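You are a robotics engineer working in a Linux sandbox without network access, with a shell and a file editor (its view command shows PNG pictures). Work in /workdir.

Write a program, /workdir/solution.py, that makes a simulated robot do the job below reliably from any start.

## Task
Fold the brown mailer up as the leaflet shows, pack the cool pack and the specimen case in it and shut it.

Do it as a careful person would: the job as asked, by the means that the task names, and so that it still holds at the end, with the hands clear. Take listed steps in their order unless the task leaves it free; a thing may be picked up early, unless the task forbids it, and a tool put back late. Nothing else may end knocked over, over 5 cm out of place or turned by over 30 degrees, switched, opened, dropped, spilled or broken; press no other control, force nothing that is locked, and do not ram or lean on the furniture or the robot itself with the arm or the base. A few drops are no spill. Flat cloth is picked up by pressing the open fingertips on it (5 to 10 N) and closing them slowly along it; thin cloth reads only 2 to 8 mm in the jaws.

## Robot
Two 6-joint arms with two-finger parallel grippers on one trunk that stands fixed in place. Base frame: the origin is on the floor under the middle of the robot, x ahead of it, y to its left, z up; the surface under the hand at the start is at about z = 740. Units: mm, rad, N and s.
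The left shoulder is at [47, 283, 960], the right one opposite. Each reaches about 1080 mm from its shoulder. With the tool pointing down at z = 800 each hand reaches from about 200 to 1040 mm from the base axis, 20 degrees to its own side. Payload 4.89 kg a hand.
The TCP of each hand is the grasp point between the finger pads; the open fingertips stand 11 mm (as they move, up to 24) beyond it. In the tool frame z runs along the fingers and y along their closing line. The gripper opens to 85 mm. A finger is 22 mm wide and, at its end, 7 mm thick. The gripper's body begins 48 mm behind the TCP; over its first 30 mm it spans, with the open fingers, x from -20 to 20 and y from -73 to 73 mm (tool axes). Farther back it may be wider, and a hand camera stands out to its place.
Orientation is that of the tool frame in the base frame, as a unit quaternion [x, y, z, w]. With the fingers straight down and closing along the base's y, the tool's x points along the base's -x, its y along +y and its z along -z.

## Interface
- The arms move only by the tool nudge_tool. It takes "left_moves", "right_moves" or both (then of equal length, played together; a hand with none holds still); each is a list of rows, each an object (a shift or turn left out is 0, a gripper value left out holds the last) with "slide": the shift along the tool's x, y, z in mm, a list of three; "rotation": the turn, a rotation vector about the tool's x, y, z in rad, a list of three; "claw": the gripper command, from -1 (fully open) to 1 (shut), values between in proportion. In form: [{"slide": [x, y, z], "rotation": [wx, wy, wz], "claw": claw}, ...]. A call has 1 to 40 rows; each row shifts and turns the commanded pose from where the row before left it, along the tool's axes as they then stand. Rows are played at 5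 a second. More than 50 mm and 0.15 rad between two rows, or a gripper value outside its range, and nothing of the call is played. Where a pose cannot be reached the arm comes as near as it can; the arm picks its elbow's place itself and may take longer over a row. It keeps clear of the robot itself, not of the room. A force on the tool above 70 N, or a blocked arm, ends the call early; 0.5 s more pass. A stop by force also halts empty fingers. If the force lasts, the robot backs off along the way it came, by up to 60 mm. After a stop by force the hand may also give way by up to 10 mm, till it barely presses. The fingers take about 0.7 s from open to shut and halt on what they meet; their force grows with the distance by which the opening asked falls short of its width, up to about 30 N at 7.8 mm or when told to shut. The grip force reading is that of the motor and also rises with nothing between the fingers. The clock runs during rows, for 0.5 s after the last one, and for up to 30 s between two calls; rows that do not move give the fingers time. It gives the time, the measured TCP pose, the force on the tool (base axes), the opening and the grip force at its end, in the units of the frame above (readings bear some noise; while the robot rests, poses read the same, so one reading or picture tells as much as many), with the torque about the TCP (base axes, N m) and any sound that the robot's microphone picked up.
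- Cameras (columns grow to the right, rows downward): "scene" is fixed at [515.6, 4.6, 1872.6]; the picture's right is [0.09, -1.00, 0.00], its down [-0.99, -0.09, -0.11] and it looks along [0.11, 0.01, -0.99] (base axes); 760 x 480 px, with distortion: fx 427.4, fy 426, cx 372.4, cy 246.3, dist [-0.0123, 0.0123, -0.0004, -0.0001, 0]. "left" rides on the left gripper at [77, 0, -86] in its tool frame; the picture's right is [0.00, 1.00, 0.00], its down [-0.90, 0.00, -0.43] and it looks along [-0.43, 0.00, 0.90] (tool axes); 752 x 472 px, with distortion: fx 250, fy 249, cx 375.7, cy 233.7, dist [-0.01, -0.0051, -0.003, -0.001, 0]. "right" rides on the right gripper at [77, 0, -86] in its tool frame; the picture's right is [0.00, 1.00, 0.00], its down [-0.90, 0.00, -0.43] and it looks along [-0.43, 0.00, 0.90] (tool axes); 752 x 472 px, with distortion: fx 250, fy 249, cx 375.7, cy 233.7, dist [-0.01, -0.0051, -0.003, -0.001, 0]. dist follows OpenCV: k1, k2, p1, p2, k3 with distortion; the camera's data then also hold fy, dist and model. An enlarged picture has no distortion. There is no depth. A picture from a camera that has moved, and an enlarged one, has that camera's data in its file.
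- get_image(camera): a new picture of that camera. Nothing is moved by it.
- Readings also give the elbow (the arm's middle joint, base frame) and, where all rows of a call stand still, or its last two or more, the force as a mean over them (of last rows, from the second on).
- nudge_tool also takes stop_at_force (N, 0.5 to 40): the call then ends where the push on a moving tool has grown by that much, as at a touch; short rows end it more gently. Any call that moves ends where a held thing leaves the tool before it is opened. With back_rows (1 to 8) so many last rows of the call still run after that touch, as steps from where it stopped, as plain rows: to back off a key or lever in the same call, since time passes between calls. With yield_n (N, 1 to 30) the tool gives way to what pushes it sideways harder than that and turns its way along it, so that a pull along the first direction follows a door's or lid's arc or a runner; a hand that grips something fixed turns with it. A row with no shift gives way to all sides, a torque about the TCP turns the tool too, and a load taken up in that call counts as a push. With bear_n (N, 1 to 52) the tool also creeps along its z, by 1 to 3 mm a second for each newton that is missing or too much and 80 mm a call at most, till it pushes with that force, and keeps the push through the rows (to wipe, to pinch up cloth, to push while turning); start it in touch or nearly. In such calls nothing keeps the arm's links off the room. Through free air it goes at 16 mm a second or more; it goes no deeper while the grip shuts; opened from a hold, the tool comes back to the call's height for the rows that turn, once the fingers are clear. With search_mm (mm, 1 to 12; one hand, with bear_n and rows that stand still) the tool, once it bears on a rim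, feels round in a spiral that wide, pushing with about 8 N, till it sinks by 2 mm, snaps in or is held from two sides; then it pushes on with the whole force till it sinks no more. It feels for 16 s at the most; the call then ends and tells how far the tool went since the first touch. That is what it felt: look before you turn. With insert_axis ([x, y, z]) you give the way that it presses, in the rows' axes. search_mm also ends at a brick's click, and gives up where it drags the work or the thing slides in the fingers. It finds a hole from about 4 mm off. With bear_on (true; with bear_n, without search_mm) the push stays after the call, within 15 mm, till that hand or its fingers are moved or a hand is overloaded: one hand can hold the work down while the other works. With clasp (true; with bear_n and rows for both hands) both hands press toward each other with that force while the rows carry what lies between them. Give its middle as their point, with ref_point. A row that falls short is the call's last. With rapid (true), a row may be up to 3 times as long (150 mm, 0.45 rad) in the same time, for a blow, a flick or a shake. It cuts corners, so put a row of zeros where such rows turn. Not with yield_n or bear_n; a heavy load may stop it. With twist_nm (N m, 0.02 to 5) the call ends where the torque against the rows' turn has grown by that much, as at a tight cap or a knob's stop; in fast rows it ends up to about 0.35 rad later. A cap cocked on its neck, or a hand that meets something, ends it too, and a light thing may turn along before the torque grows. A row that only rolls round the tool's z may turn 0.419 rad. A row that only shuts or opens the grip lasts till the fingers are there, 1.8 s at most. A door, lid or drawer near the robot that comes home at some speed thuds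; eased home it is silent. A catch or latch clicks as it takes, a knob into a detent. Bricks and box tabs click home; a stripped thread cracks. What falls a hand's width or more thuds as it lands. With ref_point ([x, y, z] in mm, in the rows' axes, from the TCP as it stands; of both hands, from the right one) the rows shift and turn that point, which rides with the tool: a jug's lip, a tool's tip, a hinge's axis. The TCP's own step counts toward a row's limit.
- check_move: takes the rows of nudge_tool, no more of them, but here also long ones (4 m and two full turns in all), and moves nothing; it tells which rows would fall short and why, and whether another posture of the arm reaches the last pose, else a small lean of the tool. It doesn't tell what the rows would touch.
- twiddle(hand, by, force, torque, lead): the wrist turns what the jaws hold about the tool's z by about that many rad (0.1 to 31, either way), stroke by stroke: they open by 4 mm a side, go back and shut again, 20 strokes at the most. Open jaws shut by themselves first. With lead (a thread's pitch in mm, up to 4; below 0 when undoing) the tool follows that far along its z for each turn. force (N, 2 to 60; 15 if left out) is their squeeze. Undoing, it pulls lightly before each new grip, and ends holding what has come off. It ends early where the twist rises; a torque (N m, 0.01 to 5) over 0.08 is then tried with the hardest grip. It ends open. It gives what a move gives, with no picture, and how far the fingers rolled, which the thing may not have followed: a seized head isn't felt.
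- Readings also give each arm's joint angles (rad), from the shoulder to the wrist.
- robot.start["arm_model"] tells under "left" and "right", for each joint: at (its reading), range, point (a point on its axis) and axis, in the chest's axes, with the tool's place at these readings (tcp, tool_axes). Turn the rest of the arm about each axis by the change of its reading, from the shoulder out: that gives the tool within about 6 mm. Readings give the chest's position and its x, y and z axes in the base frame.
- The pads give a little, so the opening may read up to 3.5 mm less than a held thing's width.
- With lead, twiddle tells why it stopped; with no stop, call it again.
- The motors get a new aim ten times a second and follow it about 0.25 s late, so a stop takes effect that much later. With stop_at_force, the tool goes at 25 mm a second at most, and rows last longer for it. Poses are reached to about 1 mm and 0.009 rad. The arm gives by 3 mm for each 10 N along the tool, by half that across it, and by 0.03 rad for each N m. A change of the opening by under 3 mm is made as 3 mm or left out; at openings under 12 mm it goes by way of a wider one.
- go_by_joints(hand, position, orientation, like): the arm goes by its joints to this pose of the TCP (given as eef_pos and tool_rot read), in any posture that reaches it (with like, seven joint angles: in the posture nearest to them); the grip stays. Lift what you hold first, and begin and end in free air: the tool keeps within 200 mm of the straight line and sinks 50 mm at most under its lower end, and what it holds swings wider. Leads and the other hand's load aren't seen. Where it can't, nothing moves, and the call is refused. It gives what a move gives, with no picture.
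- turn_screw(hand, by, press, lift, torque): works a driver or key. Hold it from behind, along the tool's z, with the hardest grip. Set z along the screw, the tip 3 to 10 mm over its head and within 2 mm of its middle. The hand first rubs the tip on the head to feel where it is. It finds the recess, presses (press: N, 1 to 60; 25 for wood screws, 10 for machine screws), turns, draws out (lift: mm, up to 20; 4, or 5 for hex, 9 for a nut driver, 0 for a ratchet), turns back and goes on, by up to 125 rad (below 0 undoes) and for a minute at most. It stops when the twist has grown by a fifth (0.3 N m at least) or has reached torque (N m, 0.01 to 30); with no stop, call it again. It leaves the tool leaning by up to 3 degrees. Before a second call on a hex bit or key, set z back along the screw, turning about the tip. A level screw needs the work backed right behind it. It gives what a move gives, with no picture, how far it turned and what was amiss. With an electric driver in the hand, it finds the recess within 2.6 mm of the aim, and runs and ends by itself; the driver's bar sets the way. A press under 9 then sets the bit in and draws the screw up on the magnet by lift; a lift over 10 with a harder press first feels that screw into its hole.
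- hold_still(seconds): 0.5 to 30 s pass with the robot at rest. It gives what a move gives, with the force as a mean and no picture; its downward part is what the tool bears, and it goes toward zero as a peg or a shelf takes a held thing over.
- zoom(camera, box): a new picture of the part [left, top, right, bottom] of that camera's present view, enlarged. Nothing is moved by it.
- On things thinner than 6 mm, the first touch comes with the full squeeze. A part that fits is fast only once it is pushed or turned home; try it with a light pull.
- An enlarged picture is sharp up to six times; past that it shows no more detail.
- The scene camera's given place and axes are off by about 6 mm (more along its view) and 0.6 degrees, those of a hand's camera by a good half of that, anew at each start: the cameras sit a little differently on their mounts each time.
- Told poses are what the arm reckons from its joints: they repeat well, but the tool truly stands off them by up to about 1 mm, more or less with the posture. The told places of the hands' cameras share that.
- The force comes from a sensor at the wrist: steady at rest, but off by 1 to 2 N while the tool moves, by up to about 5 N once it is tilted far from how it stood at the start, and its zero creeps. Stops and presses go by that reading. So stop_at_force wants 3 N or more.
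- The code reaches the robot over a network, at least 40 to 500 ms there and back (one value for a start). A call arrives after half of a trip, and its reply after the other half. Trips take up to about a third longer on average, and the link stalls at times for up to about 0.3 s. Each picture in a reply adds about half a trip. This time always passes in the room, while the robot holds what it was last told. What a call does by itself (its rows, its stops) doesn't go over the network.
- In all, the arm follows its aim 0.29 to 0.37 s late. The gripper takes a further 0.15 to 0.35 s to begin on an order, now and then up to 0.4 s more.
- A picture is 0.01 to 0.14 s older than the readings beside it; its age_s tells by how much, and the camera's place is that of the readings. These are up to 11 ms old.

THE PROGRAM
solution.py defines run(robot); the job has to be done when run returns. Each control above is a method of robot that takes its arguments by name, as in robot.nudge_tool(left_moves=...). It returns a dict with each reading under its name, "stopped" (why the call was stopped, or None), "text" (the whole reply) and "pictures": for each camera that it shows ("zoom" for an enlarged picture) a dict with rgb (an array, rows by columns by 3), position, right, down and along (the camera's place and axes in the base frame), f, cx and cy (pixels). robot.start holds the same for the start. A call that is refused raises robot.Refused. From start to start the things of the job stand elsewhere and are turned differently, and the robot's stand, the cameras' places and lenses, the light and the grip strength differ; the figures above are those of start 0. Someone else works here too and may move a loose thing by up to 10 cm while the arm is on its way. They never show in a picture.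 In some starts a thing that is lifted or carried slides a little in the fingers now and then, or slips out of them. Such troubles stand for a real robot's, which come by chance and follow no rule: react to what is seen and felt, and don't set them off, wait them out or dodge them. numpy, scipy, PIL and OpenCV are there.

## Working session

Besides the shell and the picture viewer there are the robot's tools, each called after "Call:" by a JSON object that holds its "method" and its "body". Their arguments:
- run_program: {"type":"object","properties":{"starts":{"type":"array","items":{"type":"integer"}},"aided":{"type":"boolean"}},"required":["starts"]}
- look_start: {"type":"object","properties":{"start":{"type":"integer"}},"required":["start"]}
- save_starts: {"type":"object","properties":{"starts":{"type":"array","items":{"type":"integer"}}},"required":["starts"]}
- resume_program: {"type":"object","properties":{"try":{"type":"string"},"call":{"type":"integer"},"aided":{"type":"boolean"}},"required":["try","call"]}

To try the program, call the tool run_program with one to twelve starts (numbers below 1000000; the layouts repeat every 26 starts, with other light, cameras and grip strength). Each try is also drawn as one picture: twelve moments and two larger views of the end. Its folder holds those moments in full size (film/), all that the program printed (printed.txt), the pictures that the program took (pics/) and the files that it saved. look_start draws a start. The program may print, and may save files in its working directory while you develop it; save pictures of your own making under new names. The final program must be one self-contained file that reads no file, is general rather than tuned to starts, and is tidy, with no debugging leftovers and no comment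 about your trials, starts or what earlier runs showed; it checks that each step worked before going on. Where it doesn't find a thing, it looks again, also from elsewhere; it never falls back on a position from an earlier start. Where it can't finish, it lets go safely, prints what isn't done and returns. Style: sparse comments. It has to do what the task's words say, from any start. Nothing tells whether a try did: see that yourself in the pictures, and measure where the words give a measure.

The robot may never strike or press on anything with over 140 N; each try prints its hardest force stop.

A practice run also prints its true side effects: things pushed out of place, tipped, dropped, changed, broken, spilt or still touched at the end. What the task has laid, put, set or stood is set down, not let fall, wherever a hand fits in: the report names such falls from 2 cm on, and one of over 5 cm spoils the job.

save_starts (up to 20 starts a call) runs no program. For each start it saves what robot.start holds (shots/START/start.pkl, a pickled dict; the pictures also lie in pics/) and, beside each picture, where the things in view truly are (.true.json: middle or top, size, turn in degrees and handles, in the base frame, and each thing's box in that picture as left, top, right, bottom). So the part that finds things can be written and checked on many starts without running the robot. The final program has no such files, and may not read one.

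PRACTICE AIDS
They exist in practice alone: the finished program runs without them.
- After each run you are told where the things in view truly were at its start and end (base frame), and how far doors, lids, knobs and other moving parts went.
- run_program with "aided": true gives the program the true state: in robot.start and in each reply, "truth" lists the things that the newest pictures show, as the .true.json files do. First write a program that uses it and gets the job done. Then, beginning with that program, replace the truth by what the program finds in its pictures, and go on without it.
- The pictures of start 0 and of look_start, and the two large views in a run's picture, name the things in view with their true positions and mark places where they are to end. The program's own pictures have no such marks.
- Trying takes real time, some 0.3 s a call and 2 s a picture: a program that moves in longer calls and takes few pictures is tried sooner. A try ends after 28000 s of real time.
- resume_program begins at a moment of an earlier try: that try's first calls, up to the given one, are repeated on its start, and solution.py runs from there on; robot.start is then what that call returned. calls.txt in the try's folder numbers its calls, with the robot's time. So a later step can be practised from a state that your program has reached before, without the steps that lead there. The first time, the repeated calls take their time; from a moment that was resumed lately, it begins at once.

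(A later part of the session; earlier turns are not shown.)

```bash
cd /workdir; ls dev; cat dev/core.py
```

```text
base0.py
base1.py
core.py
dbg.py
e1.py
e2.py
e3.py
geo.py
head.py
last.sh
main_dev.py
mk.sh
rect.py
sheet.py
stages.py
t1.py
"""Folds a roll-end mailer, packs a cool pack and a specimen case in it and shuts it."""
import re
from collections import namedtuple

import cv2
import numpy as np
from scipy.optimize import least_squares
from scipy.spatial.transform import Rotation

# The mailer's frame: origin on the table under the middle of its floor, x to the right,
# y toward the lid, z up. A hand is +1 (right) or -1 (left). Lengths in mm, angles in degrees.
RIGHT, LEFT = 1, -1
NAME = {RIGHT: "right", LEFT: "left"}
TABLE_Z = 740.0
DOWN = np.array([[0.0, -1, 0], [-1, 0, 0], [0, 0, -1]])
Pose = namedtuple("Pose", "tip rot gap")


class Failed(Exception):
    pass


def vec(*a):
    return np.array(a, float)


def unit(v):
    return np.asarray(v, float) / np.linalg.norm(v)


def sin(a):
    return np.sin(np.radians(a))


def cos(a):
    return np.cos(np.radians(a))


def wrap(a):
    return (a + 180) % 360 - 180


def turn(axis, a):
    return Rotation.from_euler(axis, a, degrees=True).as_matrix()


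def steps(a, b, size):
    return np.linspace(a, b, int(np.ceil(abs(b - a) / size)) + 1)


def tip_length(gap):
    """How far the fingertips stand beyond the TCP at this opening."""
    return np.sqrt(57.5 ** 2 - (gap / 2 - 5.5) ** 2) - 33.2


def pose(hand, x, y, z, yaw=0, out=0, back=0, gap=0):
    """Fingertips at a point, the hand turned by yaw and leant outward and back; mirrored for the left."""
    rot = turn("y", hand * out) @ turn("x", -back) @ turn("z", hand * yaw) @ DOWN
    return Pose(vec(hand * x, y, z), rot, gap)


def shifted(p, x=0, y=0, z=0, gap=None):
    return Pose(p.tip + vec(x, y, z), p.rot, p.gap if gap is None else gap)


class Rig:
    """Moves the hands through poses given in the mailer's frame."""

    def __init__(self, robot):
        self.robot = robot
        self.last = robot.start
        self.origin, self.yaw = vec(650, 0, TABLE_Z), -90.0
        self.aim, self.gap = {}, {}
        self.loaded = False
        for hand in NAME:
            self.gap[hand] = min(85.0, self.read(hand, "finger_gap"))
            self.sync(hand)

    @property
    def axes(self):
        return turn("z", self.yaw)

    def set_frame(self, x, y, yaw):
        self.origin, self.yaw = vec(x, y, TABLE_Z), yaw

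    def to_base(self, p):
        return self.origin + np.asarray(p, float) @ self.axes.T

    def to_frame(self, p):
        return (np.asarray(p, float) - self.origin) @ self.axes

    def read(self, hand, what):
        return self.last[f"{NAME[hand]}_{what}"]

    def measured(self, hand):
        return vec(*self.read(hand, "eef_pos")), Rotation.from_quat(self.read(hand, "tool_rot")).as_matrix()

    def sync(self, hand):
        self.aim[hand] = self.measured(hand)

    def _in_frame(self, tcp, rot, gap):
        return Pose(self.to_frame(tcp + rot[:, 2] * tip_length(gap)), self.axes.T @ rot, gap)

    def now(self, hand):
        """The commanded pose."""
        return self._in_frame(*self.aim[hand], self.gap[hand])

    def tip(self, hand):
        """Where the fingertips are measured to be."""
        return self._in_frame(*self.measured(hand), self.read(hand, "finger_gap")).tip

    def force(self, hand):
        return vec(*self.read(hand, "force")) @ self.axes

    def _sample(self, hand, path, step, swing):
        out, a = [], self.now(hand)
        for b in path:
            rotvec = Rotation.from_matrix(a.rot.T @ b.rot).as_rotvec()
            n = max(1, np.linalg.norm(b.tip - a.tip) / step, np.degrees(np.linalg.norm(rotvec)) / swing,
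                    abs(b.gap - a.gap) / 15)
            n = int(np.ceil(n - 1e-6))
            for t in np.arange(1, n + 1) / n:
                out.append(Pose(a.tip + t * (b.tip - a.tip), a.rot @ Rotation.from_rotvec(t * rotvec).as_matrix(),
                                a.gap + t * (b.gap - a.gap)))
            a = b
        return out

    def _row(self, hand, p):
        rot = self.axes @ p.rot
        tcp = self.to_base(p.tip) - rot[:, 2] * tip_length(p.gap)
        was, was_rot = self.aim[hand]
        row = {"slide": (was_rot.T @ (tcp - was)).tolist(),
               "rotation": Rotation.from_matrix(was_rot.T @ rot).as_rotvec().tolist()}
        if abs(p.gap - self.gap[hand]) > 1e-6:
            row["claw"] = float(np.clip(1 - p.gap / 42.5, -1, 1))
        self.aim[hand], self.gap[hand] = (tcp, rot), p.gap
        return row

    def move(self, paths, step=38, swing=8, **options):
        """Plays {hand: [poses]}; tells whether it ran to its end."""
        samples = {hand: self._sample(hand, path, step, swing) for hand, path in paths.items()}
        count = max(map(len, samples.values()))
        for first in range(0, count, 40):
            rows = {f"{NAME[hand]}_moves": [self._row(hand, poses[min(i, len(poses) - 1)])
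                                            for i in range(first, min(count, first + 40))]
                    for hand, poses in samples.items()}
            self.last = self.robot.nudge_tool(**rows, **options)
            stop = self.last["stopped"]
            if stop:
                found = re.search(r"row (\d+)", stop)
                row = first + (int(found.group(1)) - 1 if found else 0)
                rest = {hand: poses[min(row, len(poses) - 1):] for hand, poses in samples.items()}
                for hand in paths:
                    self.sync(hand)
                    self.gap[hand] = rest[hand][0].gap
                # Card that slides out between the jaws reads as a lost load.
                if "left the tool" in stop and not self.loaded:
                    return self.move(rest, step, swing, **options)
                return False
        return True

    def error(self, hand):
        (a, a_rot), (b, b_rot) = self.aim[hand], self.measured(hand)
        return np.linalg.norm(a - b), np.degrees(Rotation.from_matrix(a_rot.T @ b_rot).magnitude())

    def work(self, hand, path, step=8, swing=8):
        """A move in touch with something."""
        if not self.move({hand: path}, step, swing):
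            raise Failed(f"the {NAME[hand]} hand was stopped: {self.last['stopped']}")

    def travel(self, paths, step=38):
        """A move that ends in free air, exactly at the last pose."""
        for _ in range(3):
            if not self.move(paths, step):
                raise Failed(f"a hand was stopped on its way: {self.last['stopped']}")
            paths = {hand: path[-1:] for hand, path in paths.items()
                     if self.error(hand)[0] > 1.5 or self.error(hand)[1] > 1.0}
            if not paths:
                return
            for hand in paths:
                self.sync(hand)
        if any(np.linalg.norm(self.tip(hand) - path[-1].tip) > 4 for hand, path in paths.items()):
            raise Failed("a pose is out of reach")

    def touch(self, hand, shift, force=4):
        """Goes on by shift till it touches; tells whether it did."""
        return not self.move({hand: [shifted(self.now(hand), *shift)]}, step=2, stop_at_force=force)

    def hold(self, hand, force, lean=(0, 0), rows=5):
        """Presses down, a little along lean, and keeps pressing while the other hand works."""
        p = self.now(hand)
        axis = p.rot.T @ unit([*lean, -1])
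        self.move({hand: [p] * rows}, bear_n=force, bear_on=True, insert_axis=axis.tolist())
        self.sync(hand)

    def rest(self, seconds=0.6):
        self.last = self.robot.hold_still(seconds=seconds)

    def picture(self, camera):
        return self.robot.get_image(camera=camera)["pictures"][camera]
```

```bash
cd /workdir/dev; cat stages.py; cat dbg.py head.py t1.py mk.sh last.sh
```

```text
def park_pose(hand, gap=0):
    return pose(hand, 330, -40, 260, gap=gap)


PIVOT = vec(0, 50, 0)
# Inside corners of the flat blank; fingertips in two opposite ones cage it.
SIDE_NOTCH, LID_NOTCH = vec(152, 61, 0), vec(86, 234, 0)
CAGES = [(SIDE_NOTCH * [s, -1, 1], far * [-s, 1, 1]) for s in (1, -1) for far in (SIDE_NOTCH, LID_NOTCH)]
SWING = 50


def beyond_reach(hand, p):
    """How far a point on the table lies beyond what an upright hand reaches."""
    return max(0, np.hypot(p[0] - 60, p[1] + hand * 420) - 905)


def slide_blank(rig, now, goal):
    """Slides the flat blank from one (x, y, yaw) toward another, as far as one stroke turns it."""
    want = wrap(goal[2] - now[2])
    start, end = (vec(p[0], p[1], TABLE_Z) + turn("z", p[2]) @ PIVOT for p in (now, goal))

    def finger(corner, angle, t, slack):
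        axes = turn("z", now[2] + angle * t)
        room = vec(*(np.abs(axes.T[:2, :2]) @ [11, 6.5] + slack), 0)
        return start + t * (end - start) + axes @ (corner + room * np.sign(corner) - PIVOT)

    def stroke(cage):
        cage = sorted(cage, key=lambda corner: -finger(corner, 0, 0, 0)[1])
        d = finger(cage[0], 0, 0, 0) - finger(cage[1], 0, 0, 0)
        slant = np.degrees(np.arctan2(-d[0], d[1]))
        angle = np.clip(slant + want, -SWING, SWING) - slant
        excess = max(beyond_reach(hand, finger(corner, angle, t, 15))
                     for hand, corner in zip((LEFT, RIGHT), cage) for t in (0, 0.5, 1))
        return (excess + 5 * max(0, abs(slant) - SWING), abs(want - angle) + 0.1 * abs(slant)), angle, cage

    _, by, cage = min(map(stroke, CAGES), key=lambda s: s[0])
    corners = dict(zip((LEFT, RIGHT), cage))
    rig.set_frame(start[0], start[1], -90)

    def at(hand, t, slack, z=-0.7):
        return pose(RIGHT, *rig.to_frame(finger(corners[hand], by, t, slack))[:2], z)

    rig.travel({hand: [at(hand, 0, 15, 110), at(hand, 0, 15, 10)] for hand in NAME})
    rig.move({hand: [at(hand, 0, 15), at(hand, 0, 3)] for hand in NAME}, step=5)
    show(rig,'pressed')
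    n = int(max(abs(by) / 2.5, np.linalg.norm(end - start) / 8)) + 1
    for ts in np.array_split(np.arange(1, n + 1) / n, 5):
        rig.move({hand: [at(hand, t, 3) for t in ts] for hand in NAME})
        show(rig,f'dragged {by*ts[-1]:.0f}'); log(np.array(true_pose(truth(rig,'scene',quiet=True))), start+ts[-1]*(end-start)-turn('z',now[2]+by*ts[-1])@PIVOT, now[2]+by*ts[-1])
    rig.travel({hand: [at(hand, 1, 8, 3), at(hand, 1, 8, 110)] for hand in NAME})


STIFFNESS = 2.7


def press(rig, hand, p, force=40, lean=(0, 0), others=None):
    """Sets a hand down on the card at p and leaves it pressing."""
    p = shifted(p, z=np.abs(p.rot[2, :2]) @ [11, 6.5])
    rig.travel({hand: [shifted(p, z=80), shifted(p, z=3)], **(others or {})})
    rig.hold(hand, force, lean)
    log('drift', rig.tip(hand) - p.tip)


def feel(rig, hand, direction, force, zero, limit):
    """Advances in small steps until the hand pushes with this force; gives the push reached."""
    while True:
        push = (zero - rig.force(hand)) @ direction
        step = min(6, limit, (force - push) / STIFFNESS)
        if push > 0.75 * force or step < 0.2:
            return push
        limit -= step
        rig.work(hand, [shifted(rig.now(hand), *(direction * step))], step=2)


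def lift_edge(rig, hand, at, length, peak, dwell=0):
    """Folds a flat panel up by its free edge. at(d, z) is the finger's pose d outside the hinge."""
    inward, clear = unit(at(0, 0).tip - at(1, 0).tip), length + 23
    zero = rig.force(hand)
    for room in (5, 10, 3):
        rig.work(hand, [at(length + 11 + room, 6), at(length + 11 + room, -0.8)], step=4)
        feel(rig, hand, vec(0, 0, -1), 4, zero, 2.5)
        rig.work(hand, [shifted(rig.now(hand), *((room + 5) * inward))], step=2.5)
        push = feel(rig, hand, inward, 24, zero, 12)
        edge = shifted(rig.now(hand), *(-inward * push / STIFFNESS))
        show(rig,'preload')
        arc = [shifted(edge, *((length - (length - 8) * cos(a)) * inward + vec(0, 0, (length - 3) * sin(a))))
               for a in steps(4, 48, 4)]
        rig.work(hand, arc[:5], step=6)
        raised = (zero - rig.force(hand)) @ inward > 4
        show(rig,'lifted')
        rig.work(hand, arc[5:] + [at(clear, length * 0.75), at(clear, 8)], step=12)
        if raised:
            return push_over(rig, hand, at, 11, length, 20, peak, dwell)
    raise Failed("a flat panel could not be lifted")


def push_over(rig, hand, at, reach, length, start, peak, dwell):
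    """Pushes a raised panel on to the peak angle and lets it spring back slowly."""
    def on(a):
        if a < 90:
            return at(length * cos(a) + 1.5 * sin(a) + reach, max(6, length * sin(a) - 10.5))
        return at((length - 12) * cos(a) + 1.5 * sin(a) + reach, 1.5 + (length - 12) * sin(a) - 1.5 * cos(a))

    rig.work(hand, [on(a) for a in steps(start, peak, 8)], step=10)
    if dwell:
        rig.rest(dwell)
    rig.work(hand, [on(a) for a in steps(peak - 10, 0.5 * peak - 12, 10)], step=12)


def bend_wing(rig):
    def at(d, z):
        return pose(RIGHT, 87 + d, 198, z, yaw=90)

    press(rig, LEFT, pose(LEFT, 10, 195, 3, out=35, back=-10), lean=(0.35, 0), others={RIGHT: [at(72, 100), at(72, 10)]})
    lift_edge(rig, RIGHT, at, 52, 70)
    rig.travel({RIGHT: [at(72, 100)], LEFT: [shifted(rig.now(LEFT), z=80)]})


def bend_inner_wall(rig, hand, peak):
    def at(d, z):
        return pose(hand, 162.5 + d, 0, z, yaw=90)

    press(rig, -hand, pose(-hand, -108, 0, 3, out=42, yaw=90), lean=(0.35 * hand, 0), others={hand: [at(82, 100), at(82, 10)]})
    lift_edge(rig, hand, at, 62, peak)
    rig.travel({hand: [at(82, 100)], -hand: [shifted(rig.now(-hand), z=80)]})


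def fold_front_wall(rig):
    def at(d, z):
        return pose(RIGHT, 30, -61.5 - d, z)

    press(rig, LEFT, pose(LEFT, 20, 15, 3, out=35), lean=(0, -0.35), others={RIGHT: [at(81, 110), at(81, 10)]})
    lift_edge(rig, RIGHT, at, 60.5, 136, 7)
    rig.travel({RIGHT: [at(55, 110)], LEFT: [shifted(rig.now(LEFT), z=80)]})


def behind_lid(angle, radius, x):
    """The right finger's pose when it bears on the outside of the lid."""
    base = pose(RIGHT, 0, 0, 0, yaw=90, out=50)
    outside = vec(0, sin(angle), -cos(angle))
    clear = 1.5 + 11 * abs(outside @ base.rot[:, 0]) + 6.5 * abs(outside @ base.rot[:, 1])
    return shifted(base, *(vec(x, 61.5 + radius * cos(angle), 1.5 + radius * sin(angle)) + clear * outside))


def by_outer_finger(hand, x, y, z, out, gap):
    """Jaws closing across the box, the outer finger's inner tip at a point."""
    return pose(hand, x - gap / 2 * cos(out), y, z + gap / 2 * sin(out), out=out, gap=gap)


def turned(p, axis, point, angle):
    rot = turn(axis, angle)
    return Pose(point + rot @ (p.tip - point), rot @ p.rot, p.gap)


def fold_back_wall(rig):
    hinge = vec(0, 61.5, 1.5)
    press(rig, LEFT, pose(LEFT, 0, -15, 3, out=40, back=-20), 35,
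          others={RIGHT: [by_outer_finger(RIGHT, 185, 196, 110, 48, 60), by_outer_finger(RIGHT, 165, 196, 8, 48, 60)]})
    fork = shifted(by_outer_finger(RIGHT, 100, 196, 11, 48, 3), gap=0)
    rig.work(RIGHT, [by_outer_finger(RIGHT, 102, 196, 8, 48, 60)], step=12)
    rig.work(RIGHT, [shifted(fork, gap=20), fork, fork, fork, fork], step=4)
    show(rig,'under')
    rig.work(RIGHT, [turned(fork, "x", hinge, a) for a in steps(3, 58, 4)], step=10)
    rig.work(RIGHT, [turned(fork, "x", hinge, a) for a in steps(52, 22, 6)], step=18)
    rig.work(RIGHT, [turned(shifted(fork, gap=24), "x", hinge, 22)] * 3)
    rig.travel({RIGHT: [turned(shifted(fork, 60 * sin(48), 0, 60 * cos(48), gap=24), "x", hinge, 22),
                        behind_lid(20, 135, 190), behind_lid(9, 135, 175)]})
    rig.work(RIGHT, [behind_lid(9, 135, 80)], step=15)
    rig.work(RIGHT, [behind_lid(a, np.interp(a, [40, 110], [135, 115]), 80) for a in steps(12, 112, 6)], step=15)
    rig.work(RIGHT, [behind_lid(a, 115, 80) for a in steps(105, 45, 8)], step=18)
    rig.travel({LEFT: [shifted(rig.now(LEFT), z=60)]})
    press(rig, LEFT, pose(LEFT, 140, -15, 3, out=42), 35)
    relocate(rig)
    rig.work(RIGHT, [behind_lid(a, np.interp(a, [100, 136], [115, 75]), 75) for a in steps(50, 138, 6)], step=14)
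    rig.rest(7)
    show(rig,'137'); truth(rig)
    rig.work(RIGHT, [behind_lid(a, np.interp(a, [100, 136], [115, 75]), 75) for a in steps(130, 66, 6)], step=14)
    rig.travel({RIGHT: [shifted(rig.now(RIGHT), x=90, y=10), shifted(rig.now(RIGHT), x=130, y=-60, z=40)], LEFT: [shifted(rig.now(LEFT), x=-30, z=90)]})
    truth(rig)


def fold_ear(rig, hand, end, peak=152):
    """Sweeps an ear round; end is -1 for the front wall's and 1 for the back wall's."""
    def at(a, off=0, lift=0):
        lean = 35 * (end > 0)
        base = pose(hand, 0, 0, 0, out=lean * cos(0.6 * max(a, 0)), back=-lean * sin(0.6 * max(a, 0)))
        along, outside = vec(hand * cos(a), -end * sin(a), 0), vec(hand * sin(a), end * cos(a), 0)
        clear = 1.5 + 11 * abs(outside[1]) + 6.5 * abs(outside[0]) + off
        return shifted(base, *(vec(hand * 95, end * 68, 26 + lift) + 40 * along + clear * outside))

    if end > 0:
        rig.travel({hand: [pose(hand, 230, -40, 110), shifted(at(0, 18, 75), hand * 70), shifted(at(0, 18), hand * 60), at(0, 18)]})
    else:
        rig.travel({hand: [at(0, 18, 75), at(0, 18)]})
    rig.work(hand, [at(a) for a in steps(0, peak, 10)], step=12)
    rig.rest(4)
    show(rig,'ear'); truth(rig,NAME[hand])
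    rig.work(hand, [at(a) for a in steps(peak - 10, 75, 12)], step=12)
    rig.travel({hand: [at(75, 6), at(75, 10, 75)]})


def fold_ears(rig, hand):
    press(rig, -hand, pose(-hand, 133, -10, 3, yaw=90, out=15), 30)
    fold_ear(rig, hand, 1)
    fold_ear(rig, hand, -1)
    rig.travel({-hand: [shifted(rig.now(-hand), z=110)]})


def by_inner_finger(hand, x, y, z, out, gap):
    """Jaws closing across the box, the inner finger's back tip at a point."""
    return pose(hand, x + (gap / 2 + 7) * cos(out), y, z - (gap / 2 + 7) * sin(out), out=out, gap=gap)


def raise_side(rig, hand):
    """Takes the inner wall by its faces and stands the outer wall up with it."""
    y = -10

    def grip(a, gap=0, off=0):
        slope = a + np.interp(a, [0, 85], [42, 22])
        return pose(hand, 98 + 68 * cos(a) + (16 + off) * cos(slope), y, 1.5 + 68 * sin(a) + (16 + off) * sin(slope),
                    out=90 - slope, gap=gap)

    press(rig, -hand, pose(-hand, 6, 8, 3, out=22), 35,
          others={hand: [by_outer_finger(hand, 260, y, 110, 48, 60), by_outer_finger(hand, 245, y, 8, 48, 60)]})
    rig.work(hand, [by_outer_finger(hand, 181, y, 8, 48, 60)], step=12)
    rig.work(hand, [grip(0, 20)] + [grip(0)] * 4, step=4)
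    show(rig,'pinched')
    rig.work(hand, [grip(a) for a in steps(4, 85, 5)], step=10)
    show(rig,'85'); truth(rig,NAME[hand])
    rig.work(hand, [grip(a) for a in steps(80, 45, 6)], step=12)
    rig.work(hand, [grip(45, 30)] * 3)
    rig.travel({hand: [grip(45, 30, 65)], -hand: [shifted(rig.now(-hand), z=130)]})
    truth(rig,NAME[hand])


def square_walls(rig, hand):
    """Draws one side's two ears down and together, which pulls the front and back walls upright."""
    def at(gap, z):
        return pose(hand, 97, 0, z, yaw=-90, gap=gap)

    rig.travel({hand: [pose(hand, 60, -20, 150, yaw=-45, gap=30), at(68, 130), at(68, 68)]})
    rig.work(hand, [at(66, 62), at(54, 57.5), at(42, 54), at(30, 51)])
    show(rig,'ears'); truth(rig)


def astride(hand, out, gap, z, x=100):
    """Jaws over a side wall, leant so far forward that the palm's edge can reach the wall's top."""
    return turned(by_outer_finger(hand, x, 18, z, out, gap), "x", vec(0, 18, z), 40)


def seat_tabs(rig, hand):
    """Squeezes a rolled wall and presses its top with the palm; tells whether the tabs clicked."""
    shut = shifted(astride(hand, 0, 9, 22, 99.5), gap=0)
    rig.work(hand, [shut] * 2)
    zero, clicks = rig.force(hand)[2], 0
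    for depth in range(10, 45, 4):
        done = rig.move({hand: [shifted(shut, z=-depth)]}, step=2)
        clicks += rig.last["text"].count("click")
        show(rig,f'palm {depth}')
        if clicks or not done or rig.force(hand)[2] - zero > 55:
            break
    rig.rest(1)
    clicks += rig.last["text"].count("click")
    rig.work(hand, [shifted(shut, z=-2)], step=6)
    return clicks > 0


def roll_side(rig, hand, square):
    press(rig, -hand, pose(-hand, 6, 0, 3, out=25), 30,
          others={hand: [astride(hand, 50, 62, 100, 245), astride(hand, 50, 62, 51, 235)]})
    rig.work(hand, [astride(hand, 50, 62, 51)], step=10)
    show(rig,'in'); truth(rig,NAME[hand])
    rig.work(hand, [astride(hand, 25, 56, 50), astride(hand, 12, 48, 46)], step=4, swing=5)
    show(rig,'over'); truth(rig,NAME[hand])
    if square:
        rig.travel({-hand: [shifted(rig.now(-hand), hand * -10, z=110)]})
        square_walls(rig, -hand)
    rig.work(hand, [astride(hand, 0, 34, 33), astride(hand, 0, 22, 27), astride(hand, 0, 12, 22)], step=3, swing=5)
    show(rig,'down'); truth(rig,NAME[hand])
    if not seat_tabs(rig, hand):
        raise Failed("tabs")
    leave_side(rig,hand)


def leave_side(rig,hand):
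    loose = astride(hand, 0, 30, 20, 110)
    rig.work(hand, [loose])
    rig.travel({hand: [shifted(loose, y=-65 * sin(40), z=65 * cos(40)), pose(hand, 200, -40, 160, gap=30)],
                -hand: [shifted(rig.now(-hand), z=110)]})
    truth(rig)


def pack(rig, hand, name, x):
    T=truth(rig,'scene',quiet=True)[name]
    width=min(T['size'][:2]); log(T)
    c=rig.to_frame(T['centre']); a=T['yaw']-rig.yaw
    if T['size'][0]>T['size'][1]: a+=90
    a=(a+90)%180-90
    grip=pose(RIGHT,c[0],c[1],4,yaw=a,gap=width+24)
    rig.travel({hand:[shifted(grip,z=150),shifted(grip,z=30),grip], -hand:[park_pose(-hand)]})
    rig.work(hand,[shifted(grip,gap=width-9)]*2)
    show(rig,'gripped'); log(rig.read(hand,'grasp_force'))
    rig.loaded=True
    g=width-9
    down=pose(RIGHT,x,4,7,gap=g)
    rig.travel({hand:[shifted(grip,z=20,gap=g),pose(hand,190,0,40,gap=g),pose(hand,170,0,90,gap=g),shifted(down,z=83),shifted(down,z=8)]})
    show(rig,'above')
    log(rig.touch(hand,(0,0,-12),3)); show(rig,'down')
    rig.loaded=False
    rig.work(hand,[shifted(rig.now(hand),z=1,gap=width+6)]*2)
    rig.travel({hand:[shifted(down,z=30,gap=width+6)]})
    if x<0:
        rig.travel({hand:[pose(RIGHT,16,4,34)]})
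        rig.travel({hand:[pose(RIGHT,16,4,7)]})
        rig.work(hand,[pose(RIGHT,-9,4,7),pose(RIGHT,-3,4,9)],step=5)
    rig.travel({hand:[shifted(rig.now(hand),z=120),park_pose(hand)]})
    T=truth(rig)[name]; log(rig.to_frame(T['centre']),T['yaw']-rig.yaw)


LID_HINGE = vec(0, 62, 63)


def brace_pose(hand):
    return pose(hand, 104, -15, 62.4, yaw=90, out=20)


def brace(rig, hand, others=None):
    """Holds the box down by the outer edge of a side wall, clear of the lid and its wings."""
    p = brace_pose(hand)
    rig.travel({hand: [shifted(p, hand * 40, z=70), shifted(p, z=4)], **(others or {})})
    rig.hold(hand, 35)
    log('drift', rig.tip(hand) - p.tip)


def wing_fork(hand, angle, gap, s=16):
    return turned(pose(hand, 87 + s, 63, 118, yaw=90, out=55, gap=gap), "z", vec(hand * 87, 63, 0), -hand * angle)


def wing_wrap(hand, x, gap, behind=7):
    return pose(hand, x, 63 + behind - gap / 2, 125, yaw=90, out=55, gap=gap)


def fold_wing(rig, hand, start):
    brace(rig, -hand, {hand: [shifted(wing_fork(hand, start, 44, 75), z=40), wing_fork(hand, start, 44, 75)]})
    rig.work(hand, [wing_fork(hand, start, 44), wing_fork(hand, start, 12)], step=15)
    show(rig,'fork'); truth(rig,NAME[hand])
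    rig.work(hand, [wing_fork(hand, a, 12) for a in steps(start, 105, 7)])
    show(rig,'105'); truth(rig,NAME[hand])
    rig.work(hand, [wing_fork(hand, a, 12) for a in steps(98, 48, 7)] + [wing_fork(hand, 48, 30)])
    rig.travel({hand: [wing_fork(hand, 48, 30, 75), wing_wrap(hand, 160, 30)]})
    show(rig,'out'); truth(rig,NAME[hand])
    rig.work(hand, [wing_wrap(hand, 58, 30)])
    show(rig,'wrapped'); truth(rig,NAME[hand])
    rig.work(hand, [wing_wrap(hand, 56, 15, 1.5)], step=3)
    rig.rest(5)
    show(rig,'squeezed'); truth(rig,NAME[hand])
    rig.work(hand, [wing_wrap(hand, 58, 30), wing_wrap(hand, 105, 30)])
    rig.travel({hand: [wing_wrap(hand, 160, 30), pose(hand, 200, -15, 160, yaw=90, out=20)]})
    truth(rig)


def on_lid(lid, along, flap=0, beyond=0):
    """A point on the outside of the lid or, beyond its end, of the tuck flap."""
    a = lid + flap
    return (LID_HINGE + along * vec(0, -sin(lid), cos(lid)) + beyond * vec(0, -sin(a), cos(a))
            + 1.5 * vec(0, cos(a), sin(a)))


def between_tips(hand, front, rear, x=20):
    d = rear - front
    middle = (front + rear) / 2
    return pose(hand, hand * x, middle[1], middle[2], yaw=90, back=-np.degrees(np.arctan2(d[2], d[1])), gap=np.linalg.norm(d))


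def flap_fork(hand, angle, gap, s=14):
    hinge = vec(0, 64, 182)
    return turned(pose(hand, hand * 20, 64, 182 + s, yaw=90, gap=gap), "x", hinge, angle)


def fold_flap(rig, hand):
    rig.travel({hand: [pose(hand, 130, -15, 280, yaw=90), flap_fork(hand, 0, 50, 80)]})
    rig.work(hand, [flap_fork(hand, 0, 50), flap_fork(hand, 0, 12)], step=15)
    show(rig,'fork'); truth(rig,NAME[hand])
    bend_flap(rig,hand)


def bend_flap(rig,hand):
    rig.work(hand, [flap_fork(hand, 0, 6)])
    rig.work(hand, [flap_fork(hand, a, 6) for a in steps(0, 88, 6)])
    rig.rest(4)
    show(rig,'88'); truth(rig,NAME[hand]); log(rig.read(hand,'joint angles'))
    rig.work(hand, [flap_fork(hand, a, 6) for a in steps(82, 48, 7)] + [flap_fork(hand, 48, 30)])
    rig.travel({hand: [flap_fork(hand, 48, 30, 80), pose(hand, hand * 20, 53, 250, yaw=90, gap=32)]})
    truth(rig)


def tuck_path(hand):
    path = [between_tips(hand, on_lid(lid, 119, 109, 30), on_lid(lid, np.interp(lid, [0, 60], [109, 74])))
            for lid in steps(0, 72, 4)]
    return path, [between_tips(hand, vec(0, -62, max(70, z)), on_lid(lid, 74)) for lid, z in ((78, 74), (84, 72), (90, 70))]


def shut_lid(rig, hand):
    first, last = tuck_path(hand)
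    rig.work(hand, [pose(hand, hand * 20, 53, 200, yaw=90, gap=32), first[0]], step=6)
    show(rig,'wrapped'); truth(rig,NAME[hand])
    for part in (first[:6], first[6:15], first[15:], last):
        rig.work(hand, part, step=8)
        show(rig,'tuck'); truth(rig,NAME[hand])
    rig.work(hand, [pose(hand, hand * 20, -38, 67, yaw=90, back=10, gap=20), pose(hand, hand * 20, -42, 64.5, yaw=90)], step=4)
    show(rig,'closed'); truth(rig,NAME[hand])
    rig.hold(hand, 15)
    rig.rest(6)
    show(rig,'pressed'); truth(rig,NAME[hand])
    rig.travel({hand: [shifted(rig.now(hand), z=12)]}, step=3)
    truth(rig,NAME[hand])
    rig.travel({h: [shifted(rig.now(h), h * 20, z=80), park_pose(h)] for h in NAME})
    truth(rig)
    rig.rest(15)
    truth(rig)
np.set_printoptions(precision=1, suppress=True, linewidth=200)
import time
T0=time.time()
def log(*a):
    with open('log.txt','a') as f: print(*a,file=f)
class Counter:
    def __init__(s,r): s._r=r; s.n=0; s.start=r.start; s.Refused=r.Refused
    def __getattr__(s,k):
        f=getattr(s._r,k)
        def g(**kw):
            s.n+=1; r=f(**kw)
            ex=[l[:150] for l in r['text'].split('\n') if not l.startswith(('left_','right_','chest','time_s','left joints','right joints'))]
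            ex=[l for l in ex if l and 'as much as was asked' not in l and k not in('get_image','zoom')]
            if ex: log('   #',s.n,k,ex)
            return r
        return g
def short(k): return ''.join(w[0] for w in k.split()) if k!='lid' else k
def show(rig,tag=''):
    log(f'[{rig.robot.n}]',tag,'t',rig.last['time_s'],' | '.join(f"{NAME[h][0]} {rig.tip(h)} F{rig.force(h)} g{rig.read(h,'finger_gap')}" for h in (LEFT,RIGHT)))
def truth(rig,cam='scene',tag='',quiet=False):
    r=rig.robot.get_image(camera=cam)
    T={t['name'].replace('brown mailer ',''): t for t in r['truth']}
    m=T.get('brown mailer')
    if not quiet: log(f'[{rig.robot.n}]   ',tag,cam,(rig.to_frame(m['centre']),m['yaw'],m['tilt']) if m else '',' '.join(f"{short(k)}={v['now']}" for k,v in T.items() if 'now' in v and abs(v['now'])>0.9))
    return T
def true_pose(T):
    m=T['brown mailer']; c=np.array(m['centre'][:2]); yaw=m['yaw']
    for part in ('inner wall','outer wall'):
        a,b=T.get('left '+part),T.get('right '+part)
        if a and b and (part=='outer wall' or abs(a['now'])+abs(b['now'])<1):
            d=np.array(b['pivot'])-np.array(a['pivot']); yaw=np.degrees(np.arctan2(d[1],d[0]))
            c=(c+(np.array(b['pivot'])+np.array(a['pivot']))[:2])/3; break
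    return c[0],c[1],yaw
def relocate(rig,cam='scene'):
    p=true_pose(truth(rig,cam,quiet=True)); rig.set_frame(*p); log(f'[{rig.robot.n}] pose',np.array(p)); return p
def run(robot):
    rig=Rig(Counter(robot)); rig.robot.n=N0
    try:
        main(rig)
    except Failed as e:
        log('FAILED',e); show(rig)
    log('real',time.time()-T0)
def main(rig):
    rig.set_frame(637,18,-87.1); rig.gap[LEFT]=12
    bend_flap(rig,LEFT)
    relocate(rig)
    shut_lid(rig,LEFT)
N0=309
#!/bin/bash
cd /workdir/dev; cat "$@" > ../solution.py
#!/bin/bash
cd /workdir; d=$(ls -d runs/* | tail -1); echo $d; cat $d/log.txt; tail -5 $d/printed.txt | cut -c1-300
```

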